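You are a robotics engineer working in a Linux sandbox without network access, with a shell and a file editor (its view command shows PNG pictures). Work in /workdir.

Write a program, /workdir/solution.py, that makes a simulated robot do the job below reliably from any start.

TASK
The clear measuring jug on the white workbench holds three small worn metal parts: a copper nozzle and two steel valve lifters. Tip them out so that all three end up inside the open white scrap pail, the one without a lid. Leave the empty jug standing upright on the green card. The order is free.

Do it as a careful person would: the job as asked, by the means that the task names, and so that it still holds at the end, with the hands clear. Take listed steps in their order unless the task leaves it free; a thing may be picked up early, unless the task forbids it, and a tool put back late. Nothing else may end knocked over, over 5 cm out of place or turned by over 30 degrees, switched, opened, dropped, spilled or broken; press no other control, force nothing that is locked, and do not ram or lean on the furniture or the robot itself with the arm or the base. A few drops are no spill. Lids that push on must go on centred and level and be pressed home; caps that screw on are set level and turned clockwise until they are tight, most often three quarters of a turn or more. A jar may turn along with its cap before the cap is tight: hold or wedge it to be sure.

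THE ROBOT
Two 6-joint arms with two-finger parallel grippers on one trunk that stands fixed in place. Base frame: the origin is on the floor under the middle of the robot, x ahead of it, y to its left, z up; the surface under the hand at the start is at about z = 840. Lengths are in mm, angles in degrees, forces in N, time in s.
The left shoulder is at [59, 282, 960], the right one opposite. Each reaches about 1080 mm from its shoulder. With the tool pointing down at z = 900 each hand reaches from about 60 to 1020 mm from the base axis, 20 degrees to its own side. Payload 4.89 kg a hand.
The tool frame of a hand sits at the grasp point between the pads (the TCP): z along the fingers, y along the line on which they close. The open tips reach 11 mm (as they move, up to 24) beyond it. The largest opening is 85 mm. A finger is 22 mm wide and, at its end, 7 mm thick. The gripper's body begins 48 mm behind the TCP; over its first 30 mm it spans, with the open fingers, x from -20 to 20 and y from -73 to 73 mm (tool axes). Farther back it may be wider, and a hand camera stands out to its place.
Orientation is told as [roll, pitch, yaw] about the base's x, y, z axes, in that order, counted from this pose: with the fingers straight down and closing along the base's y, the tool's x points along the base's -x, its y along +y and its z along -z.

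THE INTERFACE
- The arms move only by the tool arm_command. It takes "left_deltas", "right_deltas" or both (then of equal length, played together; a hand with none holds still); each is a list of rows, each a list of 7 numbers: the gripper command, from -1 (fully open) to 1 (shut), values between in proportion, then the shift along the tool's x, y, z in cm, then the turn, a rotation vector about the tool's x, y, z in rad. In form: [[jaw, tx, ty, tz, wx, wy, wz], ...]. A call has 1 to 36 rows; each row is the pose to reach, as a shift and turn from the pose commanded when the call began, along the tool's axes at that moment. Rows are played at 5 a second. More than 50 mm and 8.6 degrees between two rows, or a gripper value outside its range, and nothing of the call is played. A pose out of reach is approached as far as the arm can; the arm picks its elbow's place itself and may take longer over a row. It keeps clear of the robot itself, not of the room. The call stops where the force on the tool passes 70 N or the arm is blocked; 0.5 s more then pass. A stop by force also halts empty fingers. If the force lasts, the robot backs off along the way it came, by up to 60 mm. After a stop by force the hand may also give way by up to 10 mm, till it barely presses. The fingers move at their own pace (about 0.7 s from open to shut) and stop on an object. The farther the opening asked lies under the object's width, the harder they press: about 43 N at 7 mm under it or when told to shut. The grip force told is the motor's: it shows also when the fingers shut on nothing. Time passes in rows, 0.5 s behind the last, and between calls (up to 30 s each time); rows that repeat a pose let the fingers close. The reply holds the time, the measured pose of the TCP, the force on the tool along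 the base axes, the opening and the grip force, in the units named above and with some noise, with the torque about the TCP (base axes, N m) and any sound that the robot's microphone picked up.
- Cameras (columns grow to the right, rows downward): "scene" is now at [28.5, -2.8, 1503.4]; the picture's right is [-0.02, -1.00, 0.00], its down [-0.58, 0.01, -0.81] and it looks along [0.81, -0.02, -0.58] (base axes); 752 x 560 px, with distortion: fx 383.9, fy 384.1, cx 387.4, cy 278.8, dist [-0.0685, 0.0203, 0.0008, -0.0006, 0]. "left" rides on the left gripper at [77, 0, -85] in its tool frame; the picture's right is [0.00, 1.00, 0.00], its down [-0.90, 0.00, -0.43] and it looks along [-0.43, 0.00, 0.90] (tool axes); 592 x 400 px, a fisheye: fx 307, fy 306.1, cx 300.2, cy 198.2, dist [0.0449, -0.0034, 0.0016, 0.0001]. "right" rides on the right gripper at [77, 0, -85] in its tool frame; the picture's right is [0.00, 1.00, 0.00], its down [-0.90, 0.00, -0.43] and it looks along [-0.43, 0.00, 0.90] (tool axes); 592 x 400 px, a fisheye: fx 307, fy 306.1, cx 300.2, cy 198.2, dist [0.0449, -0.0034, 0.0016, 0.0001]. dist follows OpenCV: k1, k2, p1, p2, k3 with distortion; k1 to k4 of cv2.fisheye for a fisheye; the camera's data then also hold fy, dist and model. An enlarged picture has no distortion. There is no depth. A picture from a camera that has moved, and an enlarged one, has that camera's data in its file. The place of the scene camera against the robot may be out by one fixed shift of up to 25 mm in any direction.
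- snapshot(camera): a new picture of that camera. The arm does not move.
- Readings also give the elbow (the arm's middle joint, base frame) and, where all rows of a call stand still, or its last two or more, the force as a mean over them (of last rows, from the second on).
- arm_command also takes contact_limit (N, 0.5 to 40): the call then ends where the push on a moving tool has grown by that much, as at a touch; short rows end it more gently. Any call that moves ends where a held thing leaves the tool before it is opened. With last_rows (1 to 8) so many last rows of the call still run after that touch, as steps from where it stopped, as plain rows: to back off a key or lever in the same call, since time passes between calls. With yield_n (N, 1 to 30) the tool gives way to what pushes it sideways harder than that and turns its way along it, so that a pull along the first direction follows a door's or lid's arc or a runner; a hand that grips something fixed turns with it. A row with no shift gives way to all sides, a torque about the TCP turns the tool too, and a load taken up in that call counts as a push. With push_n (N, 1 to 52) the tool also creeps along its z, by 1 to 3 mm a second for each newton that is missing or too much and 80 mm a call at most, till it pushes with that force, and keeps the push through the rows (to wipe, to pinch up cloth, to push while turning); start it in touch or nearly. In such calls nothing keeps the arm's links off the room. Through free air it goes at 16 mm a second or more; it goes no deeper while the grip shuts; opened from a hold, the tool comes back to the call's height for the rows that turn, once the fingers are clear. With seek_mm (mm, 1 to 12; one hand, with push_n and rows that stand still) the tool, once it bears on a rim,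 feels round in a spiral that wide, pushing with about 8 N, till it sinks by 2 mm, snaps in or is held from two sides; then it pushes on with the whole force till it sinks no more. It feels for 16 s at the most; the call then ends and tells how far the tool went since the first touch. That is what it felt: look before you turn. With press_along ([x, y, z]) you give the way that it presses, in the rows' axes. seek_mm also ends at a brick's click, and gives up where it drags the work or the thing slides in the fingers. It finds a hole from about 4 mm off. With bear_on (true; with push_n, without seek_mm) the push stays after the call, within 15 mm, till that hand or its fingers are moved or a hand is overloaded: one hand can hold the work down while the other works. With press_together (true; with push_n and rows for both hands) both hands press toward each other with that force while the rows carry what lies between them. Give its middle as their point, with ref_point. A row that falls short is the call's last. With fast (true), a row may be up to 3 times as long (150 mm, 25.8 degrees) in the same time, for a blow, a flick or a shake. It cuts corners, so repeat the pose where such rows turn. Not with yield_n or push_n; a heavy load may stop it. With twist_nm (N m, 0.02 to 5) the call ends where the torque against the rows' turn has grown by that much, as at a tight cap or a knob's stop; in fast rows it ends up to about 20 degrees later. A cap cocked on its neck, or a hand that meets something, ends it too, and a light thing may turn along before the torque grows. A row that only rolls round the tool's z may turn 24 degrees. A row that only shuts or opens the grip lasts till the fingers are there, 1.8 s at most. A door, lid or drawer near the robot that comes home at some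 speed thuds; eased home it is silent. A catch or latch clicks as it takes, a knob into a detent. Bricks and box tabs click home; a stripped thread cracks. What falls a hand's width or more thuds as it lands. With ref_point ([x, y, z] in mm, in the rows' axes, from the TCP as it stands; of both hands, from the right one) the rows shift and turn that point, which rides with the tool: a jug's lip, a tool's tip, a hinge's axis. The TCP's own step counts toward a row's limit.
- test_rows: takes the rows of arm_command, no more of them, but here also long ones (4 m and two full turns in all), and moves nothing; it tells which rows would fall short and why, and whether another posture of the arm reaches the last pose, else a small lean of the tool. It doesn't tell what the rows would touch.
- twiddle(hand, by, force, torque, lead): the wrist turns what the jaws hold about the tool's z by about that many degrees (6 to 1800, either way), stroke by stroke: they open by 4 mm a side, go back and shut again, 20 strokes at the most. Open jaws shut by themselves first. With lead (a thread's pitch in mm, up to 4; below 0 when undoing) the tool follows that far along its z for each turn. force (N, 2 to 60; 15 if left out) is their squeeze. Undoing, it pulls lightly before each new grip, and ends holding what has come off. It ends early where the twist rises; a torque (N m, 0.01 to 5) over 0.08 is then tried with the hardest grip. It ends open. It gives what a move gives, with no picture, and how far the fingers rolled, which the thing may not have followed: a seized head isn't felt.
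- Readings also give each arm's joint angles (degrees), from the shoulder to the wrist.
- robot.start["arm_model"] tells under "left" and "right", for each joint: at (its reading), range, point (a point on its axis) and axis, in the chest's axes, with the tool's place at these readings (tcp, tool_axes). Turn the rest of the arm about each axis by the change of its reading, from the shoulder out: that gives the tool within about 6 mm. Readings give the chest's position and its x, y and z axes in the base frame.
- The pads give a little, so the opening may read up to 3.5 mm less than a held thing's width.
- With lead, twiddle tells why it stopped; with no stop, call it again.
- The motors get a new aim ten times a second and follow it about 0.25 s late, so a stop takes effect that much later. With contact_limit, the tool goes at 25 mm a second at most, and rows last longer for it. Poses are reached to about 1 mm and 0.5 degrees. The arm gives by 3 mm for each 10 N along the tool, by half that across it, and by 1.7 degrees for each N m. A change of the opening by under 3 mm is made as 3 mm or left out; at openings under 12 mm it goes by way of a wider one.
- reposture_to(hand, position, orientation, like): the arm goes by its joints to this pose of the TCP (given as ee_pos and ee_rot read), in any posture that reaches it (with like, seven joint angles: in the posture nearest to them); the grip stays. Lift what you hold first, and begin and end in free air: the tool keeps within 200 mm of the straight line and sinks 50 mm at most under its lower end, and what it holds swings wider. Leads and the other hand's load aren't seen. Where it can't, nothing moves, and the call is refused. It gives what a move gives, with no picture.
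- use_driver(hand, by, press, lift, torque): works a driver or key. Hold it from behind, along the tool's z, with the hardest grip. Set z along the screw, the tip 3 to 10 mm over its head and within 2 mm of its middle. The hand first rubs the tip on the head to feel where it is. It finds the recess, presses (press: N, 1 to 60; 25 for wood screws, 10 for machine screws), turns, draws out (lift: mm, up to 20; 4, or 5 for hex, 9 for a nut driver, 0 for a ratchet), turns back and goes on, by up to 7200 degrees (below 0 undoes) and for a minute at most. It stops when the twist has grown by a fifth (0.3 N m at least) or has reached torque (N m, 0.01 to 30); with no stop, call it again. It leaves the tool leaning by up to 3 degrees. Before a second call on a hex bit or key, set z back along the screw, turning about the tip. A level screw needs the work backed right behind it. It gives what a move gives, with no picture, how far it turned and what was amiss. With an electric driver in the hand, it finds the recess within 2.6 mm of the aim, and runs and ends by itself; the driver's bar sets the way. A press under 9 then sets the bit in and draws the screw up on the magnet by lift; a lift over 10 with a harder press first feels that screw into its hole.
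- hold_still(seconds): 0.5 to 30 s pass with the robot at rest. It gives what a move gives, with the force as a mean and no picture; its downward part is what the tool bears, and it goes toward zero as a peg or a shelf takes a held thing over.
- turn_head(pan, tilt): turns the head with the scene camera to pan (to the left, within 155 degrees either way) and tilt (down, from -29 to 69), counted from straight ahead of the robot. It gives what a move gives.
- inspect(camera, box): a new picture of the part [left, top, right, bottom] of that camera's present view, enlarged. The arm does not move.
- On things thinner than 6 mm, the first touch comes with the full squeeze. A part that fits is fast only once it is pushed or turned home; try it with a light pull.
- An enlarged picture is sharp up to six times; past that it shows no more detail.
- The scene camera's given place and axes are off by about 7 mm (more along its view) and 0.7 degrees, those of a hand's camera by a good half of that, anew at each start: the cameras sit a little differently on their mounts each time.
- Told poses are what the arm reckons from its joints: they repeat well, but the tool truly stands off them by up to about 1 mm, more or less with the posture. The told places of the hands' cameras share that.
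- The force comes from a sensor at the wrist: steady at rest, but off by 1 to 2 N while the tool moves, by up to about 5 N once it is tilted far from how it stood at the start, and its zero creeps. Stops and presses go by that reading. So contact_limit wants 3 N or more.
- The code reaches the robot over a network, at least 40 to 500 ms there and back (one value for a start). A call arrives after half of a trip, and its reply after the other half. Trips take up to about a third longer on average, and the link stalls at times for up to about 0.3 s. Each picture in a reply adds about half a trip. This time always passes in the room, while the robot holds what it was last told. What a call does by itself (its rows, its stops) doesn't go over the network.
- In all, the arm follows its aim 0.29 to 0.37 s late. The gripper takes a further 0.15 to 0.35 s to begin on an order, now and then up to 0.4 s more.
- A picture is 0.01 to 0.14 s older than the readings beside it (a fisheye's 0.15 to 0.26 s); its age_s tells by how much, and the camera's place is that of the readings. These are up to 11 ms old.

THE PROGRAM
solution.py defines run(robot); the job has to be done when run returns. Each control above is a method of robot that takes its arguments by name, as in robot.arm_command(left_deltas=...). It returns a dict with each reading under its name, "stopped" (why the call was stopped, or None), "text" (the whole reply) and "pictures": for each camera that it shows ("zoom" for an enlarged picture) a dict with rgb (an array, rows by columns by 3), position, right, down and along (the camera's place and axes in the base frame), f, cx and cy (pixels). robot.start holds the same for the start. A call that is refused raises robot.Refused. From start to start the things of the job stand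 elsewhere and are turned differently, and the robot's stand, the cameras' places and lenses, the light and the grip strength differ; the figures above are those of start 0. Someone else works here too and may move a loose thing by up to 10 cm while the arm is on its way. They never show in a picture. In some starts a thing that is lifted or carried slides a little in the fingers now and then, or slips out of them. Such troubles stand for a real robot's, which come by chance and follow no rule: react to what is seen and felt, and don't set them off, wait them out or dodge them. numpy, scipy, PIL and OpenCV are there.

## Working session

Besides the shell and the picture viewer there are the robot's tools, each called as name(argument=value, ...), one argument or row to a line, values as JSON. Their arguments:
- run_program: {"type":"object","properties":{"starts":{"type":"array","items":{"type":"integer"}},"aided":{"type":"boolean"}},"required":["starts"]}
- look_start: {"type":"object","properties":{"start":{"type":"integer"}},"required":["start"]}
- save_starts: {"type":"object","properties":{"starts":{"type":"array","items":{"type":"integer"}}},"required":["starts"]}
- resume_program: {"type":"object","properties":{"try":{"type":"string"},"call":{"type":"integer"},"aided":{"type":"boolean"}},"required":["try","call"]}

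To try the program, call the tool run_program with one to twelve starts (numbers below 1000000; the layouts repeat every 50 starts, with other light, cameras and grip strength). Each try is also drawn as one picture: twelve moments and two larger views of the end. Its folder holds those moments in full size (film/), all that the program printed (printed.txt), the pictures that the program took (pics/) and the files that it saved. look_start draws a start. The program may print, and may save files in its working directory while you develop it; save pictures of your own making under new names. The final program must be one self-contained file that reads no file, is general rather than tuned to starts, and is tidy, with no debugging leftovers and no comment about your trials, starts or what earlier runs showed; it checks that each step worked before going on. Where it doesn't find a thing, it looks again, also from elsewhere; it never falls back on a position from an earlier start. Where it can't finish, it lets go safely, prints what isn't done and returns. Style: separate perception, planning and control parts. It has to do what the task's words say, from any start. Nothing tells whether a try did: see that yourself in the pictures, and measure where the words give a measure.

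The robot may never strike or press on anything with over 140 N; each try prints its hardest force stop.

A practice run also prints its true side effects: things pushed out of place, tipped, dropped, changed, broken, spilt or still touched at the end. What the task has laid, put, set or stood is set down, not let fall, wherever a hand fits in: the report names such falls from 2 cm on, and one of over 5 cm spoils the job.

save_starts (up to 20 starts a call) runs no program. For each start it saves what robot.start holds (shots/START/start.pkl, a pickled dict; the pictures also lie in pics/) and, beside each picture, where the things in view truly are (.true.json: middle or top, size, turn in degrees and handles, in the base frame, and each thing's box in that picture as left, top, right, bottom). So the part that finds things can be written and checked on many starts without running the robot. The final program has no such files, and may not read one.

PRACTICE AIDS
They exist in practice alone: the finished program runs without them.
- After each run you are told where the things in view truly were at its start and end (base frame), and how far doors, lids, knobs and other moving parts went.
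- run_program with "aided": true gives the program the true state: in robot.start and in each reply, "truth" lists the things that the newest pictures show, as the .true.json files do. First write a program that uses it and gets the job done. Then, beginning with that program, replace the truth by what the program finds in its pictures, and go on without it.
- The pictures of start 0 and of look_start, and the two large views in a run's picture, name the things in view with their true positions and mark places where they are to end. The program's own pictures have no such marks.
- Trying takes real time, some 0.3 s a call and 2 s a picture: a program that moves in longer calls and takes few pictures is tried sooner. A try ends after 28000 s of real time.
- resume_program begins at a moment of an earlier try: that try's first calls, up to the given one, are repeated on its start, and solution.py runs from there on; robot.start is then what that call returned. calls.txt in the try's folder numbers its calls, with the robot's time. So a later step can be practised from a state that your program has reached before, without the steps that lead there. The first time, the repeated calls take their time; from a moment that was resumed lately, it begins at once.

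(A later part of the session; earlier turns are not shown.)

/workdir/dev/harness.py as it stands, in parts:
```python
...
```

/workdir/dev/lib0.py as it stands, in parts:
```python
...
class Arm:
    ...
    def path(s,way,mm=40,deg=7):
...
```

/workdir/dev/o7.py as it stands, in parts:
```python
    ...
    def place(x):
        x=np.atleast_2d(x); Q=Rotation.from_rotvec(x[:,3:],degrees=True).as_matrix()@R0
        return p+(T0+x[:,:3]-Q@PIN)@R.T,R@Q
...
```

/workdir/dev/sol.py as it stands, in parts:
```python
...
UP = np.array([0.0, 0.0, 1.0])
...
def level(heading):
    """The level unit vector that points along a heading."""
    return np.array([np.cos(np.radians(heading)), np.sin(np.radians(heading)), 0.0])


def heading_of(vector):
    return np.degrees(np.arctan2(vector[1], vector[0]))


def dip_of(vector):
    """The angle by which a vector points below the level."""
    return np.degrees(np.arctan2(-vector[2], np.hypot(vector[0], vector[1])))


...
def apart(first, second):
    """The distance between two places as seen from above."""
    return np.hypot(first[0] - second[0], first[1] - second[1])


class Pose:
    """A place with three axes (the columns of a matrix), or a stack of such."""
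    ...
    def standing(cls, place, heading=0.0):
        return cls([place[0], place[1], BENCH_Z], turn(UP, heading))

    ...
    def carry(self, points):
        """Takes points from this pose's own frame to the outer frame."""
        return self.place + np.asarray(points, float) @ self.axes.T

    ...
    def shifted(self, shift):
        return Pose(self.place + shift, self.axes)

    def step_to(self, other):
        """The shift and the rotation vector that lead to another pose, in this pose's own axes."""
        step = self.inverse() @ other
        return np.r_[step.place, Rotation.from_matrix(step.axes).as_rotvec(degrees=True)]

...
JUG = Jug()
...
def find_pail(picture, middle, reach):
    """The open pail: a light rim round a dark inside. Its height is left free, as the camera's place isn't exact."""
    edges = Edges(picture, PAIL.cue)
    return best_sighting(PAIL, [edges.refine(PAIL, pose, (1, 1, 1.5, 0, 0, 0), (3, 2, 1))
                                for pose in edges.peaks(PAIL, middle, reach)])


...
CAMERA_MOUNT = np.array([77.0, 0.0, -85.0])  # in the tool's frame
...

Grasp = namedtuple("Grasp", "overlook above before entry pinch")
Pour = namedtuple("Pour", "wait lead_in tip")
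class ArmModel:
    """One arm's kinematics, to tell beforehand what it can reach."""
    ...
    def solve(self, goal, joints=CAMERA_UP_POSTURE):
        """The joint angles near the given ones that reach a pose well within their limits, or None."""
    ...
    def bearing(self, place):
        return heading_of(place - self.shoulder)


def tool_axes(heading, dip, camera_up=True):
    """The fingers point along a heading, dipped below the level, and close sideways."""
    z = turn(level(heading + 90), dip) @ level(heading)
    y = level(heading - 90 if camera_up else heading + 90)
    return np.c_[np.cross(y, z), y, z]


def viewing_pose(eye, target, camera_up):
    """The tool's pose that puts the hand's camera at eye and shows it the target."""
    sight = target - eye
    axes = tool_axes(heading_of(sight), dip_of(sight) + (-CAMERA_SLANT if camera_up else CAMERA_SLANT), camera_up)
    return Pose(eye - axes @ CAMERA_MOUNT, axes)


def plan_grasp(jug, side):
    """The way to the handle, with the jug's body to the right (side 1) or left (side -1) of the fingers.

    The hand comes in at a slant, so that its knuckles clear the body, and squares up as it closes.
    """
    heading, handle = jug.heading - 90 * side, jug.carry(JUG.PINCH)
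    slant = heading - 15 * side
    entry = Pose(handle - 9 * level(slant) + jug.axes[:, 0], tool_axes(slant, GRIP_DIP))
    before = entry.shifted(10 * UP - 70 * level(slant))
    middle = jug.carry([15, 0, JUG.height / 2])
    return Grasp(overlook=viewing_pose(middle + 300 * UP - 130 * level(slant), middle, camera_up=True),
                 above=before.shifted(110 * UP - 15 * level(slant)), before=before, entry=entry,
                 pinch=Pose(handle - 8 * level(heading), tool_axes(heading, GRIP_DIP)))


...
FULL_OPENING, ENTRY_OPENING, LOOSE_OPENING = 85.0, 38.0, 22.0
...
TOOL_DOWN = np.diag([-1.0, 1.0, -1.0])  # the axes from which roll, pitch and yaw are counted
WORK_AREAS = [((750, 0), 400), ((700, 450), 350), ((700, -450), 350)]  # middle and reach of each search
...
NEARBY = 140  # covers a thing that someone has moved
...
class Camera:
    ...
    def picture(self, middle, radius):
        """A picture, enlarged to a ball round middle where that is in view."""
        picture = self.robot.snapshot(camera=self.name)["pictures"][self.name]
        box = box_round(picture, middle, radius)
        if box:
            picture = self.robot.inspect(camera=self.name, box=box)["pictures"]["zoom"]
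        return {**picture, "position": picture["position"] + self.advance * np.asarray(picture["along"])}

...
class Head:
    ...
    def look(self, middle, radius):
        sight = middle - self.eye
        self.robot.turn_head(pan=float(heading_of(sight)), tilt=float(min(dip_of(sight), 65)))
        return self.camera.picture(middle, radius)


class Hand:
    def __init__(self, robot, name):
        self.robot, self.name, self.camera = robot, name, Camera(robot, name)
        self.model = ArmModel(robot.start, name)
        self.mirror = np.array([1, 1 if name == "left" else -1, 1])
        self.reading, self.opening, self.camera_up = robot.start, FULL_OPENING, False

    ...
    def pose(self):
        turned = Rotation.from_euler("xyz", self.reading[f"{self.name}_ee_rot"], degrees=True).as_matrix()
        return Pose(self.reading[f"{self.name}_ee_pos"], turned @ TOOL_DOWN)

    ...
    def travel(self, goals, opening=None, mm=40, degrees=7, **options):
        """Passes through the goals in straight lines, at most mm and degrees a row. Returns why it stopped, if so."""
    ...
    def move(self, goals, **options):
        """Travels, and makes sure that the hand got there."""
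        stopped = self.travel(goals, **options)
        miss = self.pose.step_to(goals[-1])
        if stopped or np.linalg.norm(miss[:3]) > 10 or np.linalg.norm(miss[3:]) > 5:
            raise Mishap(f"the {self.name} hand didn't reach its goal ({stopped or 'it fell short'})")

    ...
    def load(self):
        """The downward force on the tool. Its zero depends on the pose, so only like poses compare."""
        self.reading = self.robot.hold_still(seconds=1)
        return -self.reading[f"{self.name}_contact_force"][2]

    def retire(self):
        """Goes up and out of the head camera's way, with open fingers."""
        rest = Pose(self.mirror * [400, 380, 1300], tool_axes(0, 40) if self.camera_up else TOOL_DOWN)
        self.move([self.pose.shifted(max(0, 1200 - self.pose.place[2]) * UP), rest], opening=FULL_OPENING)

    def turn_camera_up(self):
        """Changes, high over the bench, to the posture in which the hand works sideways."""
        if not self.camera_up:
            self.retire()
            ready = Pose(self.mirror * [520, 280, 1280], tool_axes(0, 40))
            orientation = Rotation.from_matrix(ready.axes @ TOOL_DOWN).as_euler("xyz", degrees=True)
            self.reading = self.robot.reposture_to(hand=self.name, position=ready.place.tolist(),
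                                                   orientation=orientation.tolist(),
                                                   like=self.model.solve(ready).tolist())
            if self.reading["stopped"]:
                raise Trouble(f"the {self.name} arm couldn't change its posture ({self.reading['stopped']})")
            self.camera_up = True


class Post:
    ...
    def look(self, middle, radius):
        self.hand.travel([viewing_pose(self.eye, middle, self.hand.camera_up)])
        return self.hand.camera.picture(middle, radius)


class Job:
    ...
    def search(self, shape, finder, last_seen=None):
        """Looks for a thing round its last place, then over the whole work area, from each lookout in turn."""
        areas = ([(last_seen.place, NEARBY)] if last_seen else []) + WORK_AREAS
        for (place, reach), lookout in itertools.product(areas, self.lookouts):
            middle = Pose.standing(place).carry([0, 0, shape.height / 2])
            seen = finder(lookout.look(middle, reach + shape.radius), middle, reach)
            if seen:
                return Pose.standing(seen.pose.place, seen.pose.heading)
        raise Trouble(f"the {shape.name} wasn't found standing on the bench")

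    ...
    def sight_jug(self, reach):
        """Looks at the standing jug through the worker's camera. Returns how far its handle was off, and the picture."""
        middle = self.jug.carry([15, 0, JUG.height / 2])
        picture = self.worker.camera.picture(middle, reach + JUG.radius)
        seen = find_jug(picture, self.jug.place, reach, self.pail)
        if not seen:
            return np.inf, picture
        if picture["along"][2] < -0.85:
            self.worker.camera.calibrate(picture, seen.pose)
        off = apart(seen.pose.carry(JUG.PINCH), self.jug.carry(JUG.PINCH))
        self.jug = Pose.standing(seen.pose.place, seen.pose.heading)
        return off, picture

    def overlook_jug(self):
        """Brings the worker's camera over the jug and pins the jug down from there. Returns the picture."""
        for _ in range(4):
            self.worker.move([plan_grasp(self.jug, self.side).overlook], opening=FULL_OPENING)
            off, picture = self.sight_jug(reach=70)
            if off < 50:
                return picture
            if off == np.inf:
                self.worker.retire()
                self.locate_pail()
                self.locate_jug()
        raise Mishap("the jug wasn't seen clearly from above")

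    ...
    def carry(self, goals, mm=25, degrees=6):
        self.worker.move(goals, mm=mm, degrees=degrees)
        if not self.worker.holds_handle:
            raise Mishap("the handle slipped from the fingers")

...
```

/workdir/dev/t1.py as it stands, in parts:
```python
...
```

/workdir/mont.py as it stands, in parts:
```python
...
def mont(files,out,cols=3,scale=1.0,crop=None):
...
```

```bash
            self.carry(pour.lead_in)
            self.locate_pail()
            if apart(self.pail.place, aimed_at.place) < 40:
                break
            self.carry(pour.lead_in[:1])
        else:
            raise Trouble("the pail doesn't stay in one place")
        pour = self.planned_pour()
        self.carry(pour.tip)
        self.carry([*pour.tip[::-8], *pour.lead_in[::-1], wait])
        self.poured = full - self.worker.load() > self.LEAST_PARTS_WEIGHT
        self.locate_pail()

    def planned_stand(self, spot):
        stand = plan_stand(self.worker.model, spot, self.pail, self.hold, self.side)
        if not stand:
            raise Trouble("the place for the jug is out of reach")
        return stand

    def stand_on_card(self):
        self.locate_card()
        for _ in range(4):
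            spot = spot_on_card(self.card, self.pail)
            stand = self.planned_stand(spot)
            self.carry([stand.shifted(CARRY_HEIGHT * UP), stand.shifted(2 * HOVER_HEIGHT * UP)])
            self.measure_hold()
            self.carry([self.planned_stand(spot).shifted(HOVER_HEIGHT * UP)])
            self.locate_card()
            if apart(spot_on_card(self.card, self.pail), spot) < 25:
                return self.set_down(self.planned_stand(spot_on_card(self.card, self.pail)))
            self.carry([stand.shifted(CARRY_HEIGHT * UP)])
        raise Trouble("the card doesn't stay in one place")

    def set_down(self, stand):
        """Lowers the jug until the bench takes it, and lets go."""
        self.carry([stand.shifted(HOVER_HEIGHT * UP)])
        for _ in range(3):
            touched = self.worker.travel([stand.shifted(-25 * UP)], mm=3, contact_limit=4)
            if touched and self.worker.pose.place[2] < stand.place[2] + 18:
                jug = self.worker.pose @ self.hold
                self.jug = Pose.standing(jug.place, jug.heading)
                return self.let_go()
        raise Mishap("the jug didn't meet the bench where it should")

    def let_go(self):
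        """Loosens the fingers, draws them off the handle and rises."""
        self.hold = None
        self.worker.set_opening(max(LOOSE_OPENING + 2, self.worker.opening))
        tool = self.worker.pose
        clear = tool.shifted(-75 * level(heading_of(tool.axes[:, 2])))
        self.worker.travel([clear, clear.shifted(130 * UP)], mm=25)

    def check_result(self):
        picture = self.overlook_jug()
        card = find_card(picture, self.jug.place, NEARBY)
        if card:
            self.card = card.pose
        else:
            self.locate_card()
        self.on_card = is_on_card(self.jug, self.card)

    def work(self):
        self.prepare()
        self.take_jug()
        self.pour()
        self.stand_on_card()
        self.check_result()
        self.worker.retire()


def run(robot):
    job = Job(robot)
    try:
        job.work()
    except (Trouble, robot.Refused) as trouble:
        print(f"Stopped: {trouble}.")
    print(job.poured, job.on_card)
E
cat > dev/harness.py <<'E'


# ---------------- dev harness ----------------
import pickle as _pk, time as _tm, traceback as _tb, builtins as _bi
_LOG=open('log.txt','w'); _DATA=[]; _T={}; _ST={'tag':'','last':None}
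np.set_printoptions(precision=1,suppress=True,linewidth=220)
def _log(*a): _LOG.write(' '.join(str(x) for x in a)+'\n'); _LOG.flush()
def print(*a): _log('PRINT',*a); _bi.print(*a)
_NAMES={'jug':'measuring jug','pail':'white scrap pail','card':'green parts card'}
class _Proxy:
    def __init__(s,r): s._r=r; s.start=r.start; s.Refused=r.Refused; s._note(r.start)
    def _note(s,rep):
        for t in rep.get('truth',[]):
            o=_T.get(t['name'])
            if o and t['name'] in(_NAMES['pail'],_NAMES['card']) and np.hypot(*(np.array(o['centre'])-t['centre'])[:2])>2: _log('  ## MOVED',t['name'],o['centre'],t['centre'],o['yaw'],t['yaw'])
            _T[t['name']]=t
    def __getattr__(s,name):
        f=getattr(s._r,name)
        def call(**kw):
            rep=f(**kw); s._note(rep)
            if 'time' in rep:
                _ST['last']=rep; ev=[l for l in rep['text'].split('\n') if 'hear' in l or 'reach' in l]
                if rep['stopped'] or ev: _log('  ..',name,'t',rep['time'],(rep['stopped'] or '')[:110],[e[:150] for e in ev])
            return rep
        return call
def _slim(pic): return {**{k:v for k,v in pic.items() if k!='rgb'},'jpg':cv2.imencode('.png',pic['rgb'])[1]}
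def _wrapfind(name,kind):
    f=globals()[name]
    def g(pic,*a):
        t=_tm.time(); r=f(pic,*a); tr=_T.get(_NAMES[kind]); e=''
        _DATA.append((_ST['tag'],name,_slim(pic),[(x.place,x.axes) if isinstance(x,Pose) else x for x in a],dict(_T)))
        if r and tr:
            p=r.pose
            if name=='find_held_jug':
                e='slide %s errH %s errC %s tilt %.1f/%s'%(a[0].step_to(p.stepped(np.zeros(6)))[[3,4,5]].round(1).tolist()+(a[0].inverse().carry(p.carry(JUG.PINCH))-JUG.PINCH).round(1).tolist(),p.carry([95.5,0,80])-tr['handles'][0],p.carry([14.5,0,72.5])-tr['centre'],np.degrees(np.arccos(min(1,p.axes[2,2]))),tr['tilt'])
            elif kind=='jug': e='errH(own) %s yaw %.1f z %.1f'%(((p.carry([95.5,0,80])-tr['handles'][0])@p.axes)[:2],(p.heading-tr['yaw']+180)%360-180,p.place[2]-840)
            else: e='err %s z %.1f'%((p.place-tr['centre'])[:2],p.place[2]-840)
        _log('  ',name,'%.2f'%r.score if r else 'NONE',r.pose.place[:2] if r else '',e,'(%.1fs)'%(_tm.time()-t))
        return r
    globals()[name]=g
for _n,_k in(('find_pail','pail'),('find_card','card'),('find_jug','jug'),('find_held_jug','jug')): _wrapfind(_n,_k)
def _wrapstep(cls,name,show=False):
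    f=getattr(cls,name)
    def g(s,*a,**k):
        if not show: _ST['tag']=name; _log(name,'t',(_ST['last'] or {}).get('time'))
        try: r=f(s,*a,**k)
        except Trouble as e: _log('  !!',name,repr(e)); raise
        if show: _log('   ',name,np.round(r,2),'gap',s.reading[s.name+'_finger_gap'],s.reading[s.name+'_grip_force'],s.reading[s.name+'_ee_pos'])
        return r
    setattr(cls,name,g)
for _n in('prepare','take_jug','pour','stand_on_card','set_down','check_result','recover','look_into_pail'):
    if hasattr(Job,_n): _wrapstep(Job,_n)
_wrapstep(Hand,'load',True)
_run=run
def _extra(robot): pass
def _setup(robot): pass
def run(robot):
    P=_Proxy(robot)
    try: _setup(P); _run(P); _extra(P)
    except Exception: _log(_tb.format_exc()); raise
    finally:
        _log('END',[(t['name'][:9],t['centre'],t['yaw'],t['tilt']) for t in _T.values() if t['name'] in _NAMES.values()])
        _pk.dump(_DATA,open('data2.pkl','wb'))
E
cat > dev/t1.py <<'E'
import sys,pickle,time; sys.path[:0]=['dev','.']
from sol import *
np.set_printoptions(precision=1,suppress=True,linewidth=200)
S=pickle.load(open('shots/5/start.pkl','rb')); M={n:ArmModel(S,n) for n in('left','right')}
print(M['left'].shoulder, M['left'].points, M['left'].axes)
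print(tool_axes(20,15).round(2).tolist(), tool_axes(0,90,False).round(2).tolist())
print('ready',M['left'].solve(Pose([520,280,1280],tool_axes(0,40))),M['left'].solve(Pose([400,380,1300],tool_axes(0,40))))
for yaw in range(0,360,30): print(yaw,choose_hand(M,Pose.standing([722,198],yaw)),choose_hand(M,Pose.standing([600,-50],yaw)),end='; ')
jug=Pose.standing([792,198],135); g=plan_grasp(jug,1); hold=g.pinch.inverse()@jug
print([ (p.place,M['left'].solve(p)) for p in g])
for x in(940,1011,1050,1080,1110):
    t=time.time(); p=plan_pour(M['left'],Pose.standing([x,64]),hold,1); print(x,time.time()-t,p and [q.place for q in(p.wait,*p.lead_in,p.tip[0],p.tip[19],p.tip[-1])])
for c in((473,37),(786,57),(611,-101),(655,-117)):
    t=plan_stand(M['left'],np.array([*c,840.]),Pose.standing([975,99]),hold,1); print(t.place,heading_of(t.axes[:,2]),dip_of(t.axes[:,2]),M['left'].solve(t))
h2=hold.stepped(np.array([0,0,0,15.,0,0]),JUG.PINCH); h3=hold.stepped(np.array([0,0,0,-15.,0,0]),JUG.PINCH)
for h in(h2,h3): t=plan_stand(M['left'],np.array([600,0,840.]),Pose.standing([975,99]),h,1); print(dip_of(t.axes[:,2]))
E
python3 dev/t1.py
```

```text
[ 59.8 281.8 959.9] [[  60.   419.8  959.9]
 [  59.8  281.8  959.9]
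 [  59.8  281.8  959.9]
 [ -47.9  413.  1371. ]
 [ 279.6  412.5 1586.3]
 [ 279.5  285.5 1586.3]
 [ 379.4  285.3 1486.2]] [[ 0.  0. -1.]
 [ 0.  1.  0.]
 [ 0.  0.  0.]
 [ 0.  1.  0.]
 [-0. -1.  0.]
 [ 1. -0. -0.]
 [ 0.  0.  1.]]
[[0.24, 0.34, 0.91], [0.09, -0.94, 0.33], [0.97, 0.0, -0.26]] [[-1.0, 0.0, 0.0], [0.0, 1.0, 0.0], [-0.0, 0.0, -1.0]]
ready None None
0 None None; 30 None None; 60 None ('left', 1); 90 ('left', 1) ('left', 1); 120 ('left', 1) ('right', 1); 150 None ('right', 1); 180 None None; 210 None ('left', -1); 240 ('left', -1) ('left', -1); 270 ('left', -1) ('right', -1); 300 None ('right', -1); 330 None None; [(array([ 666.7,  142.4, 1097.3]), None), (array([ 642.7,  218.9, 1043. ]), array([  24.2,   22.1,    0. ,   91.6,   -1. , -141.6,   19.7])), (array([655.7, 226.4, 933. ]), array([  22.8,   30.2,    0. ,   97.7,   13.9, -140.3,   18.8])), (array([716.3, 261.4, 923. ]), array([  16.6,   33.7,    0. ,   93. ,   15.5, -134.6,   15.3])), (array([719.2, 259.5, 923. ]), array([  20.3,   43.4,    0. ,   77. ,   -2.2, -151.4,   29.4]))]
940 0.0115814208984375 [array([ 630.6,  208.6, 1167.5]), array([ 830. ,  279.3, 1217.2]), array([ 920.8,  245. , 1214.3]), array([ 944.5,  217.9, 1206.9]), array([ 932.8,  162.8, 1224.8]), array([ 924.8,   97.5, 1222.1])]
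1011 0.011786460876464844 [array([ 699.2,  203.2, 1167.5]), array([ 897.2,  277.3, 1217.2]), array([ 988.7,  244.7, 1214.3]), array([1012.8,  218. , 1206.9]), array([1002.1,  162.7, 1224.8]), array([ 995.3,   97.3, 1222.1])]
1050 0.06050419807434082 [array([ 737. ,  200.5, 1167.5]), array([ 931.4,  276.1, 1214.9]), array([1019.6,  244.9, 1211.2]), array([1042.3,  218.8, 1203.9]), array([1029.9,  164.2, 1221.9]), array([1023.7,   99.3, 1219.4])]
1080 0.1710681915283203 [array([ 766.1,  198.5, 1167.5]), array([ 942.3,  276.7, 1211.7]), array([1029.3,  246.2, 1207. ]), array([1048.5,  221.3, 1199.9]), array([1034.3,  167.5, 1218. ]), array([1030.7,  103.5, 1215.8])]
1110 0.2808268070220947 None
[489.6 125.8 923. ] -15.64458608678799 14.999999999999998 [ 22.7   6.9   0.  133.   34.8 -96.8   1.9]
[781.5 147.2 923. ] -2.200255492343959 14.999999999999998 [  14.4   35.     0.    90.1   19.8 -101.8    3.2]
[633.9 -13.6 923. ] -19.779389735517853 15.000000000000002 [ 29.5  29.    0.  100.5  24.3 -99.4   2.5]
[676.5 -29.2 923. ] -18.823148223899484 15.000000000000002 [ 29.1  33.8   0.   92.3  20.9 -99.9   2.7]
6.000000000000001
29.999999999999996
```

```bash
cd /workdir && cat > dev/t2.py <<'E'
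import sys,pickle,time; sys.path[:0]=['dev','.']
import sol; from sol import *
np.set_printoptions(precision=0,suppress=True,linewidth=200)
S=pickle.load(open('shots/5/start.pkl','rb')); m=ArmModel(S,'left'); m.limits[m.free]+=[-60,60]
for p in([520,280,1280],[400,380,1300],[450,380,1200],[520,280,1200]):
    print(p,[m.solve(Pose(p,tool_axes(0,d))) for d in(0,15,30)])
for c in((722,198),(792,198),(880,200),(473,37),(655,-117),(786,57)):
    mid=np.array([*c,912.]); b=m.bearing(mid)
    for up,back in((290,170),(260,140),(260,110)):
        g=viewing_pose(mid+up*UP-back*level(b),mid,True); print(c,up,back,g.place,round(dip_of(g.axes[:,2])),m.solve(g))
E
python3 dev/t2.py
```

```text
[520, 280, 1280] [array([  2., -23.,   0., 109.,  -4., -92.,   0.]), array([  1., -18.,   0.,  97., -26., -91.,   0.]), array([  1., -10.,   0.,  84., -46., -91.,   1.])]
[400, 380, 1300] [None, None, array([-62., -35.,   0.,  99., -78., -40., -44.])]
[450, 380, 1200] [array([-46., -48.,   0., 130.,  -8., -44.,   0.]), array([-42., -38.,   0., 119., -29., -50., -13.]), array([-34., -28.,   0., 108., -45., -61., -19.])]
[520, 280, 1200] [array([  2., -23.,   0., 121.,   7., -92.,   0.]), array([  1., -19.,   0., 109., -15., -91.,   0.]), array([  1., -12.,   0.,  97., -35., -91.,   1.])]
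(722, 198) 290 170 [ 565.  218. 1088.] 42 [  8.   4.   0.  95. -33. -90.   0.]
(722, 198) 260 140 [ 590.  215. 1058.] 44 [  8.   9.   0.  93. -32. -90.   0.]
(722, 198) 260 110 [ 609.  212. 1057.] 50 [  8.  14.   0.  85. -40. -90.   0.]
(792, 198) 290 170 [ 634.  216. 1088.] 42 [  7.  13.   0.  85. -35. -90.   0.]
(792, 198) 260 140 [ 660.  213. 1058.] 44 [  7.  18.   0.  82. -34. -90.   0.]
(792, 198) 260 110 [ 679.  211. 1057.] 50 [  7.  23.   0.  73. -43. -90.   0.]
(880, 200) 290 170 [ 722.  216. 1088.] 42 [  6.  25.   0.  69. -39. -90.   0.]
(880, 200) 260 140 [ 748.  213. 1058.] 44 [  6.  30.   0.  65. -40. -90.   0.]
(880, 200) 260 110 [ 767.  211. 1057.] 50 [  6.  36.   0.  53. -50. -90.   0.]
(473, 37) 290 170 [ 337.  118. 1088.] 42 [ 26. -16.   0. 113. -36. -87.  -3.]
(473, 37) 260 140 [ 359.  105. 1058.] 44 [ 27. -11.   0. 112. -32. -87.  -3.]
(473, 37) 260 110 [ 375.   95. 1057.] 50 [ 28.  -5.   0. 106. -38. -88.  -2.]
(655, -117) 290 170 [ 523.  -29. 1088.] 42 [ 31.  17.   0.  79. -36. -88.  -2.]
(655, -117) 260 140 [ 545.  -43. 1058.] 44 [ 32.  23.   0.  75. -36. -88.  -2.]
(655, -117) 260 110 [ 561.  -54. 1057.] 50 [ 32.  29.   0.  65. -46. -89.  -2.]
(786, 57) 290 170 [ 634.  104. 1088.] 42 [ 17.  19.   0.  76. -37. -90.  -0.]
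(786, 57) 260 140 [ 659.   96. 1058.] 44 [ 17.  24.   0.  73. -37. -90.  -0.]
(786, 57) 260 110 [ 678.   91. 1057.] 50 [ 17.  30.   0.  63. -47. -90.  -0.]
```

```bash
cd /workdir && python3 - <<'E'
s=open('dev/sol.py').read()
def rep(a,b):
    global s
    assert s.count(a)==1,(s.count(a),a); s=s.replace(a,b)
rep('"Grasp", "overlook above before entry pinch"','"Grasp", "above before entry pinch"')
rep('''    middle = jug.carry([15, 0, JUG.height / 2])
    return Grasp(overlook=viewing_pose(middle + 300 * UP - 130 * level(slant), middle, camera_up=True),
                 above=before.shifted(110 * UP - 15 * level(slant)), before=before, entry=entry,
''','''    return Grasp(above=before.shifted(110 * UP - 15 * level(slant)), before=before, entry=entry,
''')
rep('''def plan_grasp(jug, side):''','''def plan_overlook(model, jug):
    """Looks down into the standing jug, with the fingers well over its rim."""
    middle = jug.carry([15, 0, JUG.height / 2])
    return viewing_pose(middle + 280 * UP - 135 * level(model.bearing(middle)), middle, camera_up=True)


def plan_grasp(jug, side):''')
rep('self.worker.move([plan_grasp(self.jug, self.side).overlook], opening=FULL_OPENING)','self.worker.travel([plan_overlook(self.worker.model, self.jug)], opening=FULL_OPENING)')
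rep('''        rest = Pose(self.mirror * [400, 380, 1300], tool_axes(0, 40) if self.camera_up else TOOL_DOWN)
        self.move([self.pose.shifted(max(0, 1200 - self.pose.place[2]) * UP), rest], opening=FULL_OPENING)
''','''        self.move([self.pose.shifted(max(0, 1180 - self.pose.place[2]) * UP), self.rests[self.camera_up]],
                  opening=FULL_OPENING)
''')
rep('''        self.reading, self.opening, self.camera_up = robot.start''','''        self.rests = {False: Pose(self.mirror * [400, 380, 1300], TOOL_DOWN),
                      True: Pose(self.mirror * [520, 300, 1250], tool_axes(0, 20))}
        self.reading, self.opening, self.camera_up = robot.start''')
rep('''            self.retire()
            ready = Pose(self.mirror * [520, 280, 1280], tool_axes(0, 40))
''','''            ready = self.rests[True]
''')
rep('''picture["along"][2] < -0.85''','''picture["along"][2] < -0.8''')
open('dev/sol.py','w').write(s)
E
cat > dev/x1.py <<'E'
_JOBS=[]; _oi=Job.__init__
def _init(s,r): _oi(s,r); _JOBS.append(s)
Job.__init__=_init
def _extra(robot):
    j=_JOBS[0]; w=j.worker; _ST['tag']='peer'
    mid=j.pail.carry([0,0,60]); a=level(w.model.bearing(mid)); ax=tool_axes(heading_of(a),28)
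    eye=j.pail.carry([0,0,500])-145*a
    g=Pose(eye-ax@CAMERA_MOUNT,ax); _log('peer',w.model.solve(g)); w.travel([g]); _log(w.pose.step_to(g))
    find_pail(w.camera.picture(j.pail.carry([0,0,120]),150),j.pail.place,40); w.retire()
E
cat dev/sol.py dev/harness.py dev/x1.py > solution.py; python3 dev/t1.py | tail -13 | cut -c1-400
```

```text
ready None None
0 None None; 30 None ('left', 1); 60 ('left', 1) ('left', 1); 90 ('left', 1) ('left', 1); 120 ('left', 1) ('right', 1); 150 ('right', 1) ('right', 1); 180 ('right', 1) ('left', -1); 210 ('left', -1) ('left', -1); 240 ('left', -1) ('left', -1); 270 ('left', -1) ('right', -1); 300 ('right', -1) ('right', -1); 330 ('right', -1) None; [(array([ 642.7,  218.9, 1043. ]), array([  24.2,   22.1,    0. ,  
940 0.013337850570678711 [array([ 630.6,  208.6, 1167.5]), array([ 830. ,  279.3, 1217.2]), array([ 920.8,  245. , 1214.3]), array([ 944.5,  217.9, 1206.9]), array([ 932.8,  162.8, 1224.8]), array([ 924.8,   97.5, 1222.1])]
1011 0.01257944107055664 [array([ 699.2,  203.2, 1167.5]), array([ 897.2,  277.3, 1217.2]), array([ 988.7,  244.7, 1214.3]), array([1012.8,  218. , 1206.9]), array([1002.1,  162.7, 1224.8]), array([ 995.3,   97.3, 1222.1])]
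1050 0.06380057334899902 [array([ 737. ,  200.5, 1167.5]), array([ 931.4,  276.1, 1214.9]), array([1019.6,  244.9, 1211.2]), array([1042.3,  218.8, 1203.9]), array([1029.9,  164.2, 1221.9]), array([1023.7,   99.3, 1219.4])]
1080 0.1704113483428955 [array([ 766.1,  198.5, 1167.5]), array([ 942.3,  276.7, 1211.7]), array([1029.3,  246.2, 1207. ]), array([1048.5,  221.3, 1199.9]), array([1034.3,  167.5, 1218. ]), array([1030.7,  103.5, 1215.8])]
1110 0.282726526260376 None
[489.6 125.8 923. ] -15.64458608678799 14.999999999999998 [ 22.7   6.9   0.  133.   34.8 -96.8   1.9]
[781.5 147.2 923. ] -2.200255492343959 14.999999999999998 [  14.4   35.     0.    90.1   19.8 -101.8    3.2]
[633.9 -13.6 923. ] -19.779389735517853 15.000000000000002 [ 29.5  29.    0.  100.5  24.3 -99.4   2.5]
[676.5 -29.2 923. ] -18.823148223899484 15.000000000000002 [ 29.1  33.8   0.   92.3  20.9 -99.9   2.7]
6.000000000000001
29.999999999999996
```

run_program(
  starts=[5],
  aided=true,
)

```text
start 5: the program ran to its end; ended at 102 s after 67 calls; force stops 0; side effects: none; picture: runs/012_start5/film.png
truly, at the start (base frame, mm): torch nozzle middle [785.0, 170.0, 870.0], turned -45.0 degrees; white scrap pail middle [1011.0, 64.0, 937.0], turned -117.0 degrees; valve lifter middle [772.0, 218.0, 869.0], turned -45.0 degrees; valve lifter middle [815.0, 204.0, 869.0], turned -45.0 degrees; measuring jug middle [782.0, 208.0, 912.0], turned 135.0 degrees; green parts card middle [573.0, 42.0, 840.0], turned 60.0 degrees
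truly, at the end (base frame, mm): torch nozzle middle [1039.0, 69.0, 852.0], turned 112.0 degrees; white scrap pail middle [1005.0, 53.0, 937.0], turned -120.0 degrees; valve lifter middle [1023.0, 86.0, 853.0], turned -68.0 degrees; valve lifter middle [1007.0, 41.0, 853.0], turned -138.0 degrees; measuring jug middle [576.0, 48.0, 913.0], turned 81.0 degrees; green parts card middle [573.0, 42.0, 840.0], turned 60.0 degrees; black bottle cap middle [927.0, 382.0, 1152.0], turned -82.0 degrees
True True
```

```bash
cd /workdir && cat runs/012_start5/log.txt | cut -c1-230; cat > dev/data2.py <<'E'
import pickle,glob,numpy as np,cv2
def items(pat,tags=None,names=None):
    for f in sorted(sum([glob.glob('runs/'+p) for p in pat.split(',')],[])):
        try: D=pickle.load(open(f+'/data2.pkl','rb'))
        except FileNotFoundError: continue
        for i,(tag,name,pic,args,T) in enumerate(D):
            if (tags is None or tag in tags) and (names is None or name in names):
                pic=dict(pic); pic['rgb']=cv2.imdecode(pic.pop('jpg'),1); yield f[5:],i,tag,name,pic,args,T
E
cat > dev/show2.py <<'E'
import sys; sys.path[:0]=['dev','.']
from data2 import *; from mont import mont
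# out cols size pattern [tags] [names]
out,cols,size,pat=sys.argv[1],int(sys.argv[2]),int(sys.argv[3]),sys.argv[4]
tags=sys.argv[5].split(',') if len(sys.argv)>5 and sys.argv[5]!='-' else None; names=sys.argv[6].split(',') if len(sys.argv)>6 else None
ims=[]
for run,i,tag,name,pic,a,T in items(pat,tags,names):
    im=pic['rgb'][:,:,::-1]; k=size/max(im.shape[:2]); im=cv2.resize(im,None,fx=k,fy=k,interpolation=cv2.INTER_AREA)
    cv2.putText(im,f"{run.split('start')[1]} {i} {tag[:6]} {name[5:]}",(5,16),0,.5,(0,255,255),1); ims.append(im)
mont(ims,out,cols,1.)
E
python3 dev/show2.py v/m1.png 4 400 012_start5
```

```text
prepare t None
   find_pail 0.76 [1006.   62.] err [-5. -2.] z 1.5 (0.3s)
   find_card 0.79 [572.5  38.4] err [-0.5 -3.6] z 0.0 (1.1s)
   find_jug 0.42 [803.6 198.6] errH(own) [ -6.7 -11.3] yaw -1.5 z -9.8 (0.5s)
take_jug t 14.8
   find_jug 0.54 [792.6 192.6] errH(own) [-3.5  2.5] yaw -0.5 z -0.8 (0.2s)
   find_jug 0.61 [794.5 193.4] errH(own) [-4.2 -0.3] yaw -1.0 z 0.8 (0.1s)
    load 1.7 gap 22.0 0.1 [722.7, 255.9, 923.3]
    load 5.5 gap 9.7 43.2 [723.1, 256.0, 942.8]
pour t 33.2
    load 5.3 gap 9.7 43.4 [695.0, 202.0, 1168.1]
   find_held_jug NONE   (0.2s)
   find_held_jug NONE   (0.2s)
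   find_pail 0.69 [1011.   55.] err [ 0. -9.] z 4.5 (0.2s)
  ## MOVED white scrap pail [1011.0, 64.0, 937.0] [1005.0, 53.0, 937.0] -117.0 -120.0
  .. arm_command t 58.1  ['heard: thud, thud, thud']
    load 2.6 gap 9.7 43.3 [694.3, 202.0, 1169.2]
   find_pail 0.68 [1003.   43.] err [ -2. -10.] z 6.0 (0.2s)
stand_on_card t 69.5
   find_card 0.81 [577.5  41.9] err [ 4.5 -0.1] z 0.0 (0.3s)
   find_held_jug 0.36 [581.   38.8] slide [3.2, -1.9, 1.4, -0.1, -5.6, -0.7] errH [5.7 0.2 8.8] errC [4.4 0.4 5.8] tilt 3.4/3 (0.3s)
   find_card 0.73 [578.4  41.4] err [ 5.4 -0.6] z 0.0 (0.3s)
set_down t 80.1
  .. arm_command t 85.4 stopped in row 16 (left hand): the force on the tool changed by as much as was asked; the commanded pose now l []
check_result t 89.5
   find_jug 0.60 [572.5  28.6] errH(own) [-4.3  0. ] yaw -0.5 z 1.5 (0.3s)
   find_card 0.70 [571.3  37.5] err [-1.7 -4.5] z 0.0 (0.3s)
PRINT True True
peer None
  .. arm_command t 98.0  ['left hand out of reach, approached as far as the arm can: row 11 (row 11: joint 3 at its end (1 is at the shoulder); short by 26.0 mm and 1.0 degrees)']
[25.1 19.  54.2 -2.  -1.5  0.8]
   find_pail 0.69 [1002.   49.] err [-3. -4.] z 7.5 (0.1s)
END [('white scr', [1005.0, 53.0, 937.0], -120.0, 0), ('measuring', [576.0, 48.0, 913.0], 81.0, 0), ('green par', [573.0, 42.0, 840.0], 60.0, 0)]
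```

View /workdir/v/m1.png

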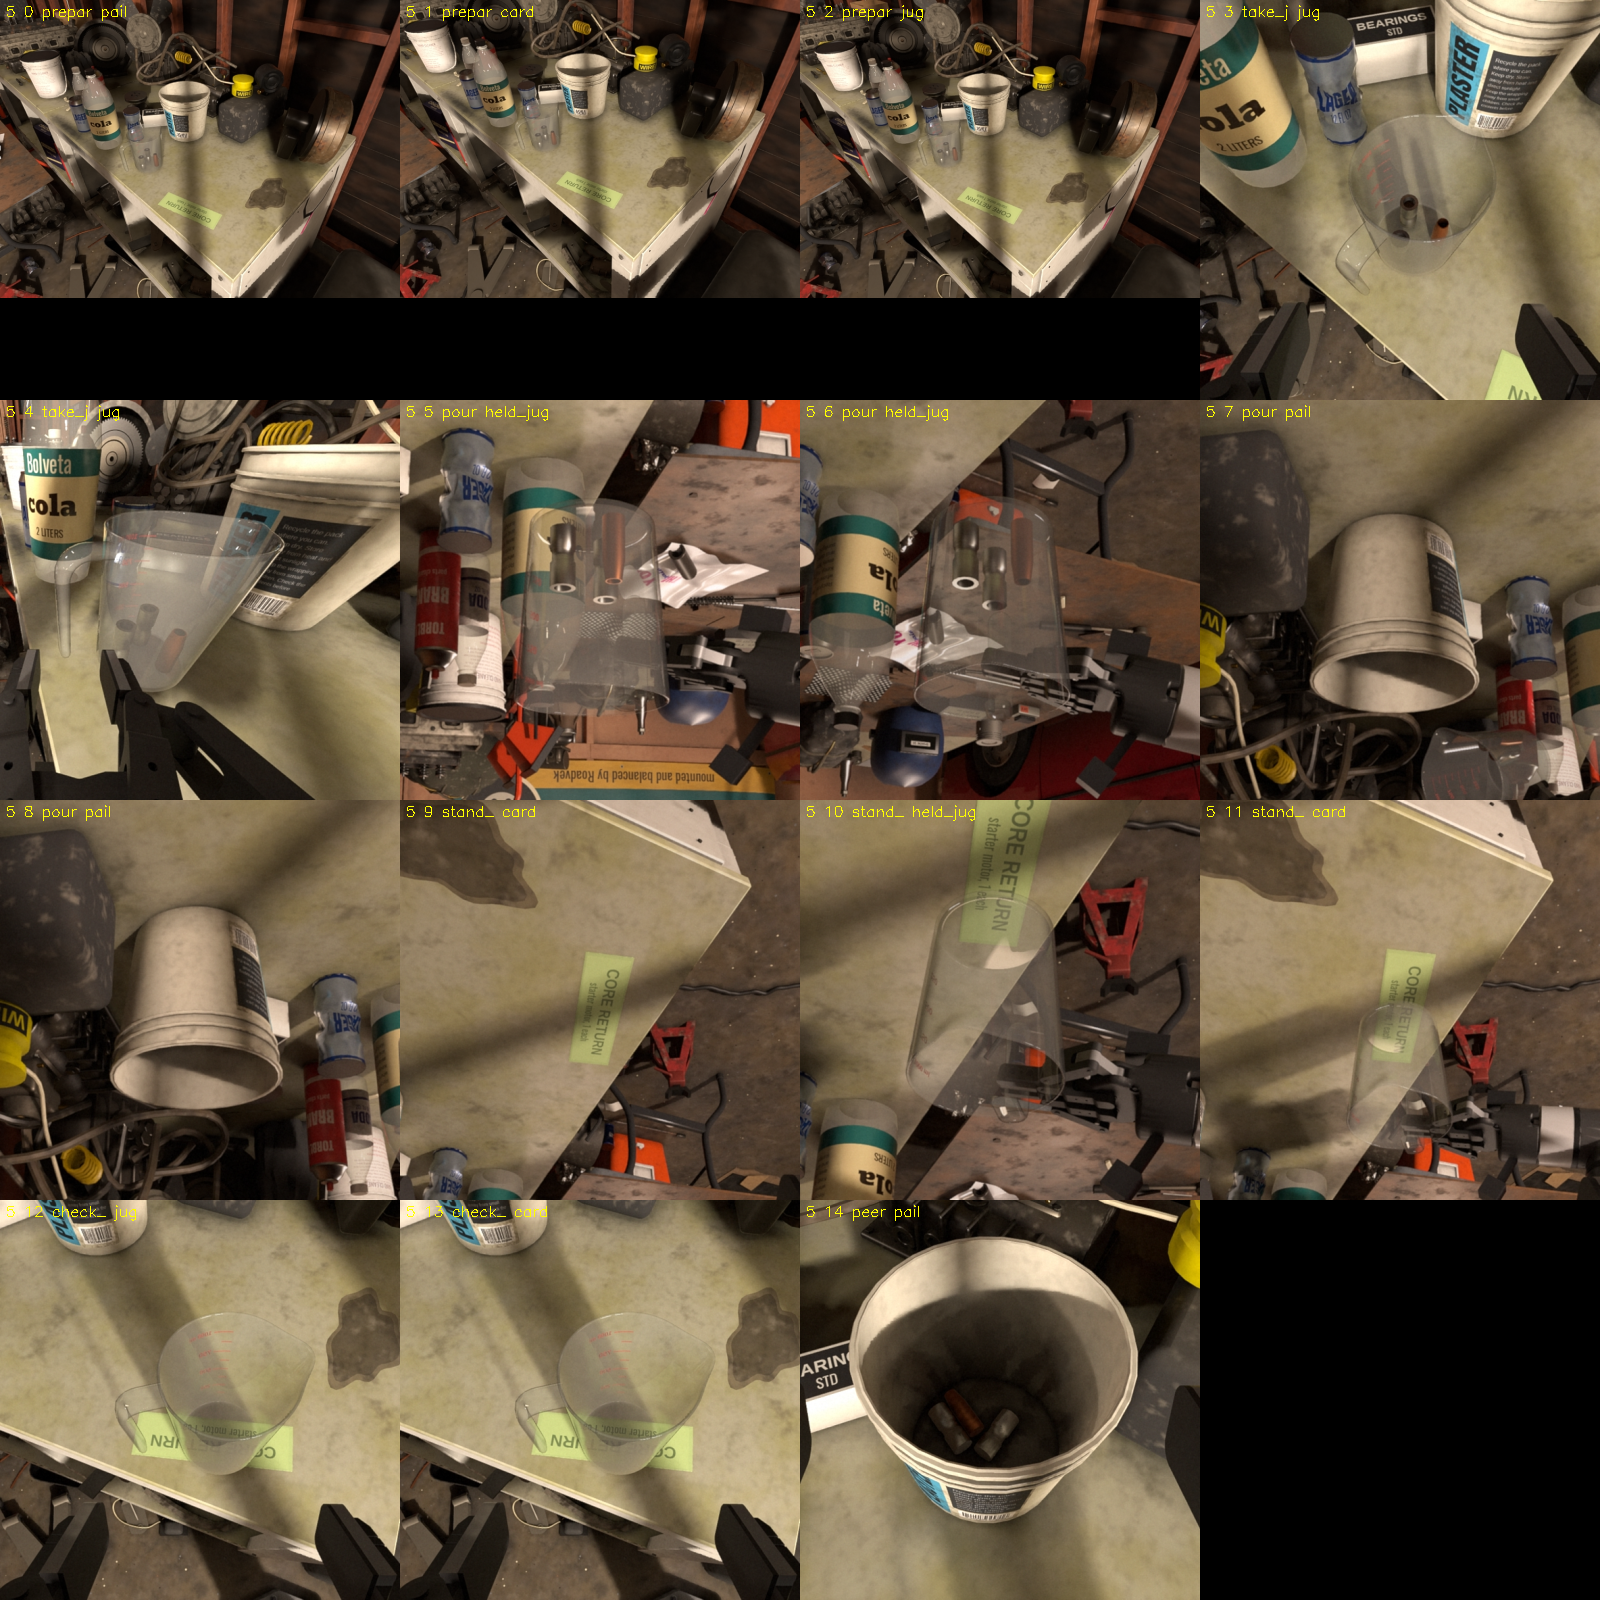

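```bash
cd /workdir && python3 - <<'E'
s=open('dev/sol.py').read()
def rep(a,b):
    global s
    assert s.count(a)==1,(s.count(a),a); s=s.replace(a,b)
rep('''        areas = ([(last_seen.place, NEARBY)] if last_seen else []) + WORK_AREAS
        for (place, reach), lookout in itertools.product(areas, self.lookouts):
            middle = Pose.standing(place).carry([0, 0, shape.height / 2])
            seen = finder(lookout.look(middle, reach + shape.radius), middle, reach)
            if seen:
''','''        def glance(lookout, place, reach):
            middle = Pose.standing(place).carry([0, 0, shape.height / 2])
            return finder(lookout.look(middle, reach + shape.radius), middle, reach)

        areas = ([(last_seen.place, NEARBY)] if last_seen else []) + WORK_AREAS
        for (place, reach), lookout in itertools.product(areas, self.lookouts):
            seen = glance(lookout, place, reach)
            if seen and apart(seen.pose.place, place) > 30:
                seen = glance(lookout, seen.pose.place, 60)
            if seen:
''')
open('dev/sol.py','w').write(s)
s=open('dev/x1.py').read()
s=s.replace("tool_axes(heading_of(a),28)","tool_axes(heading_of(a),22)").replace("j.pail.carry([0,0,500])-145*a","j.pail.carry([0,0,490])-150*a")
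open('dev/x1.py','w').write(s)
E
cat dev/sol.py dev/harness.py dev/x1.py > solution.py
```

```text
(no output)
```

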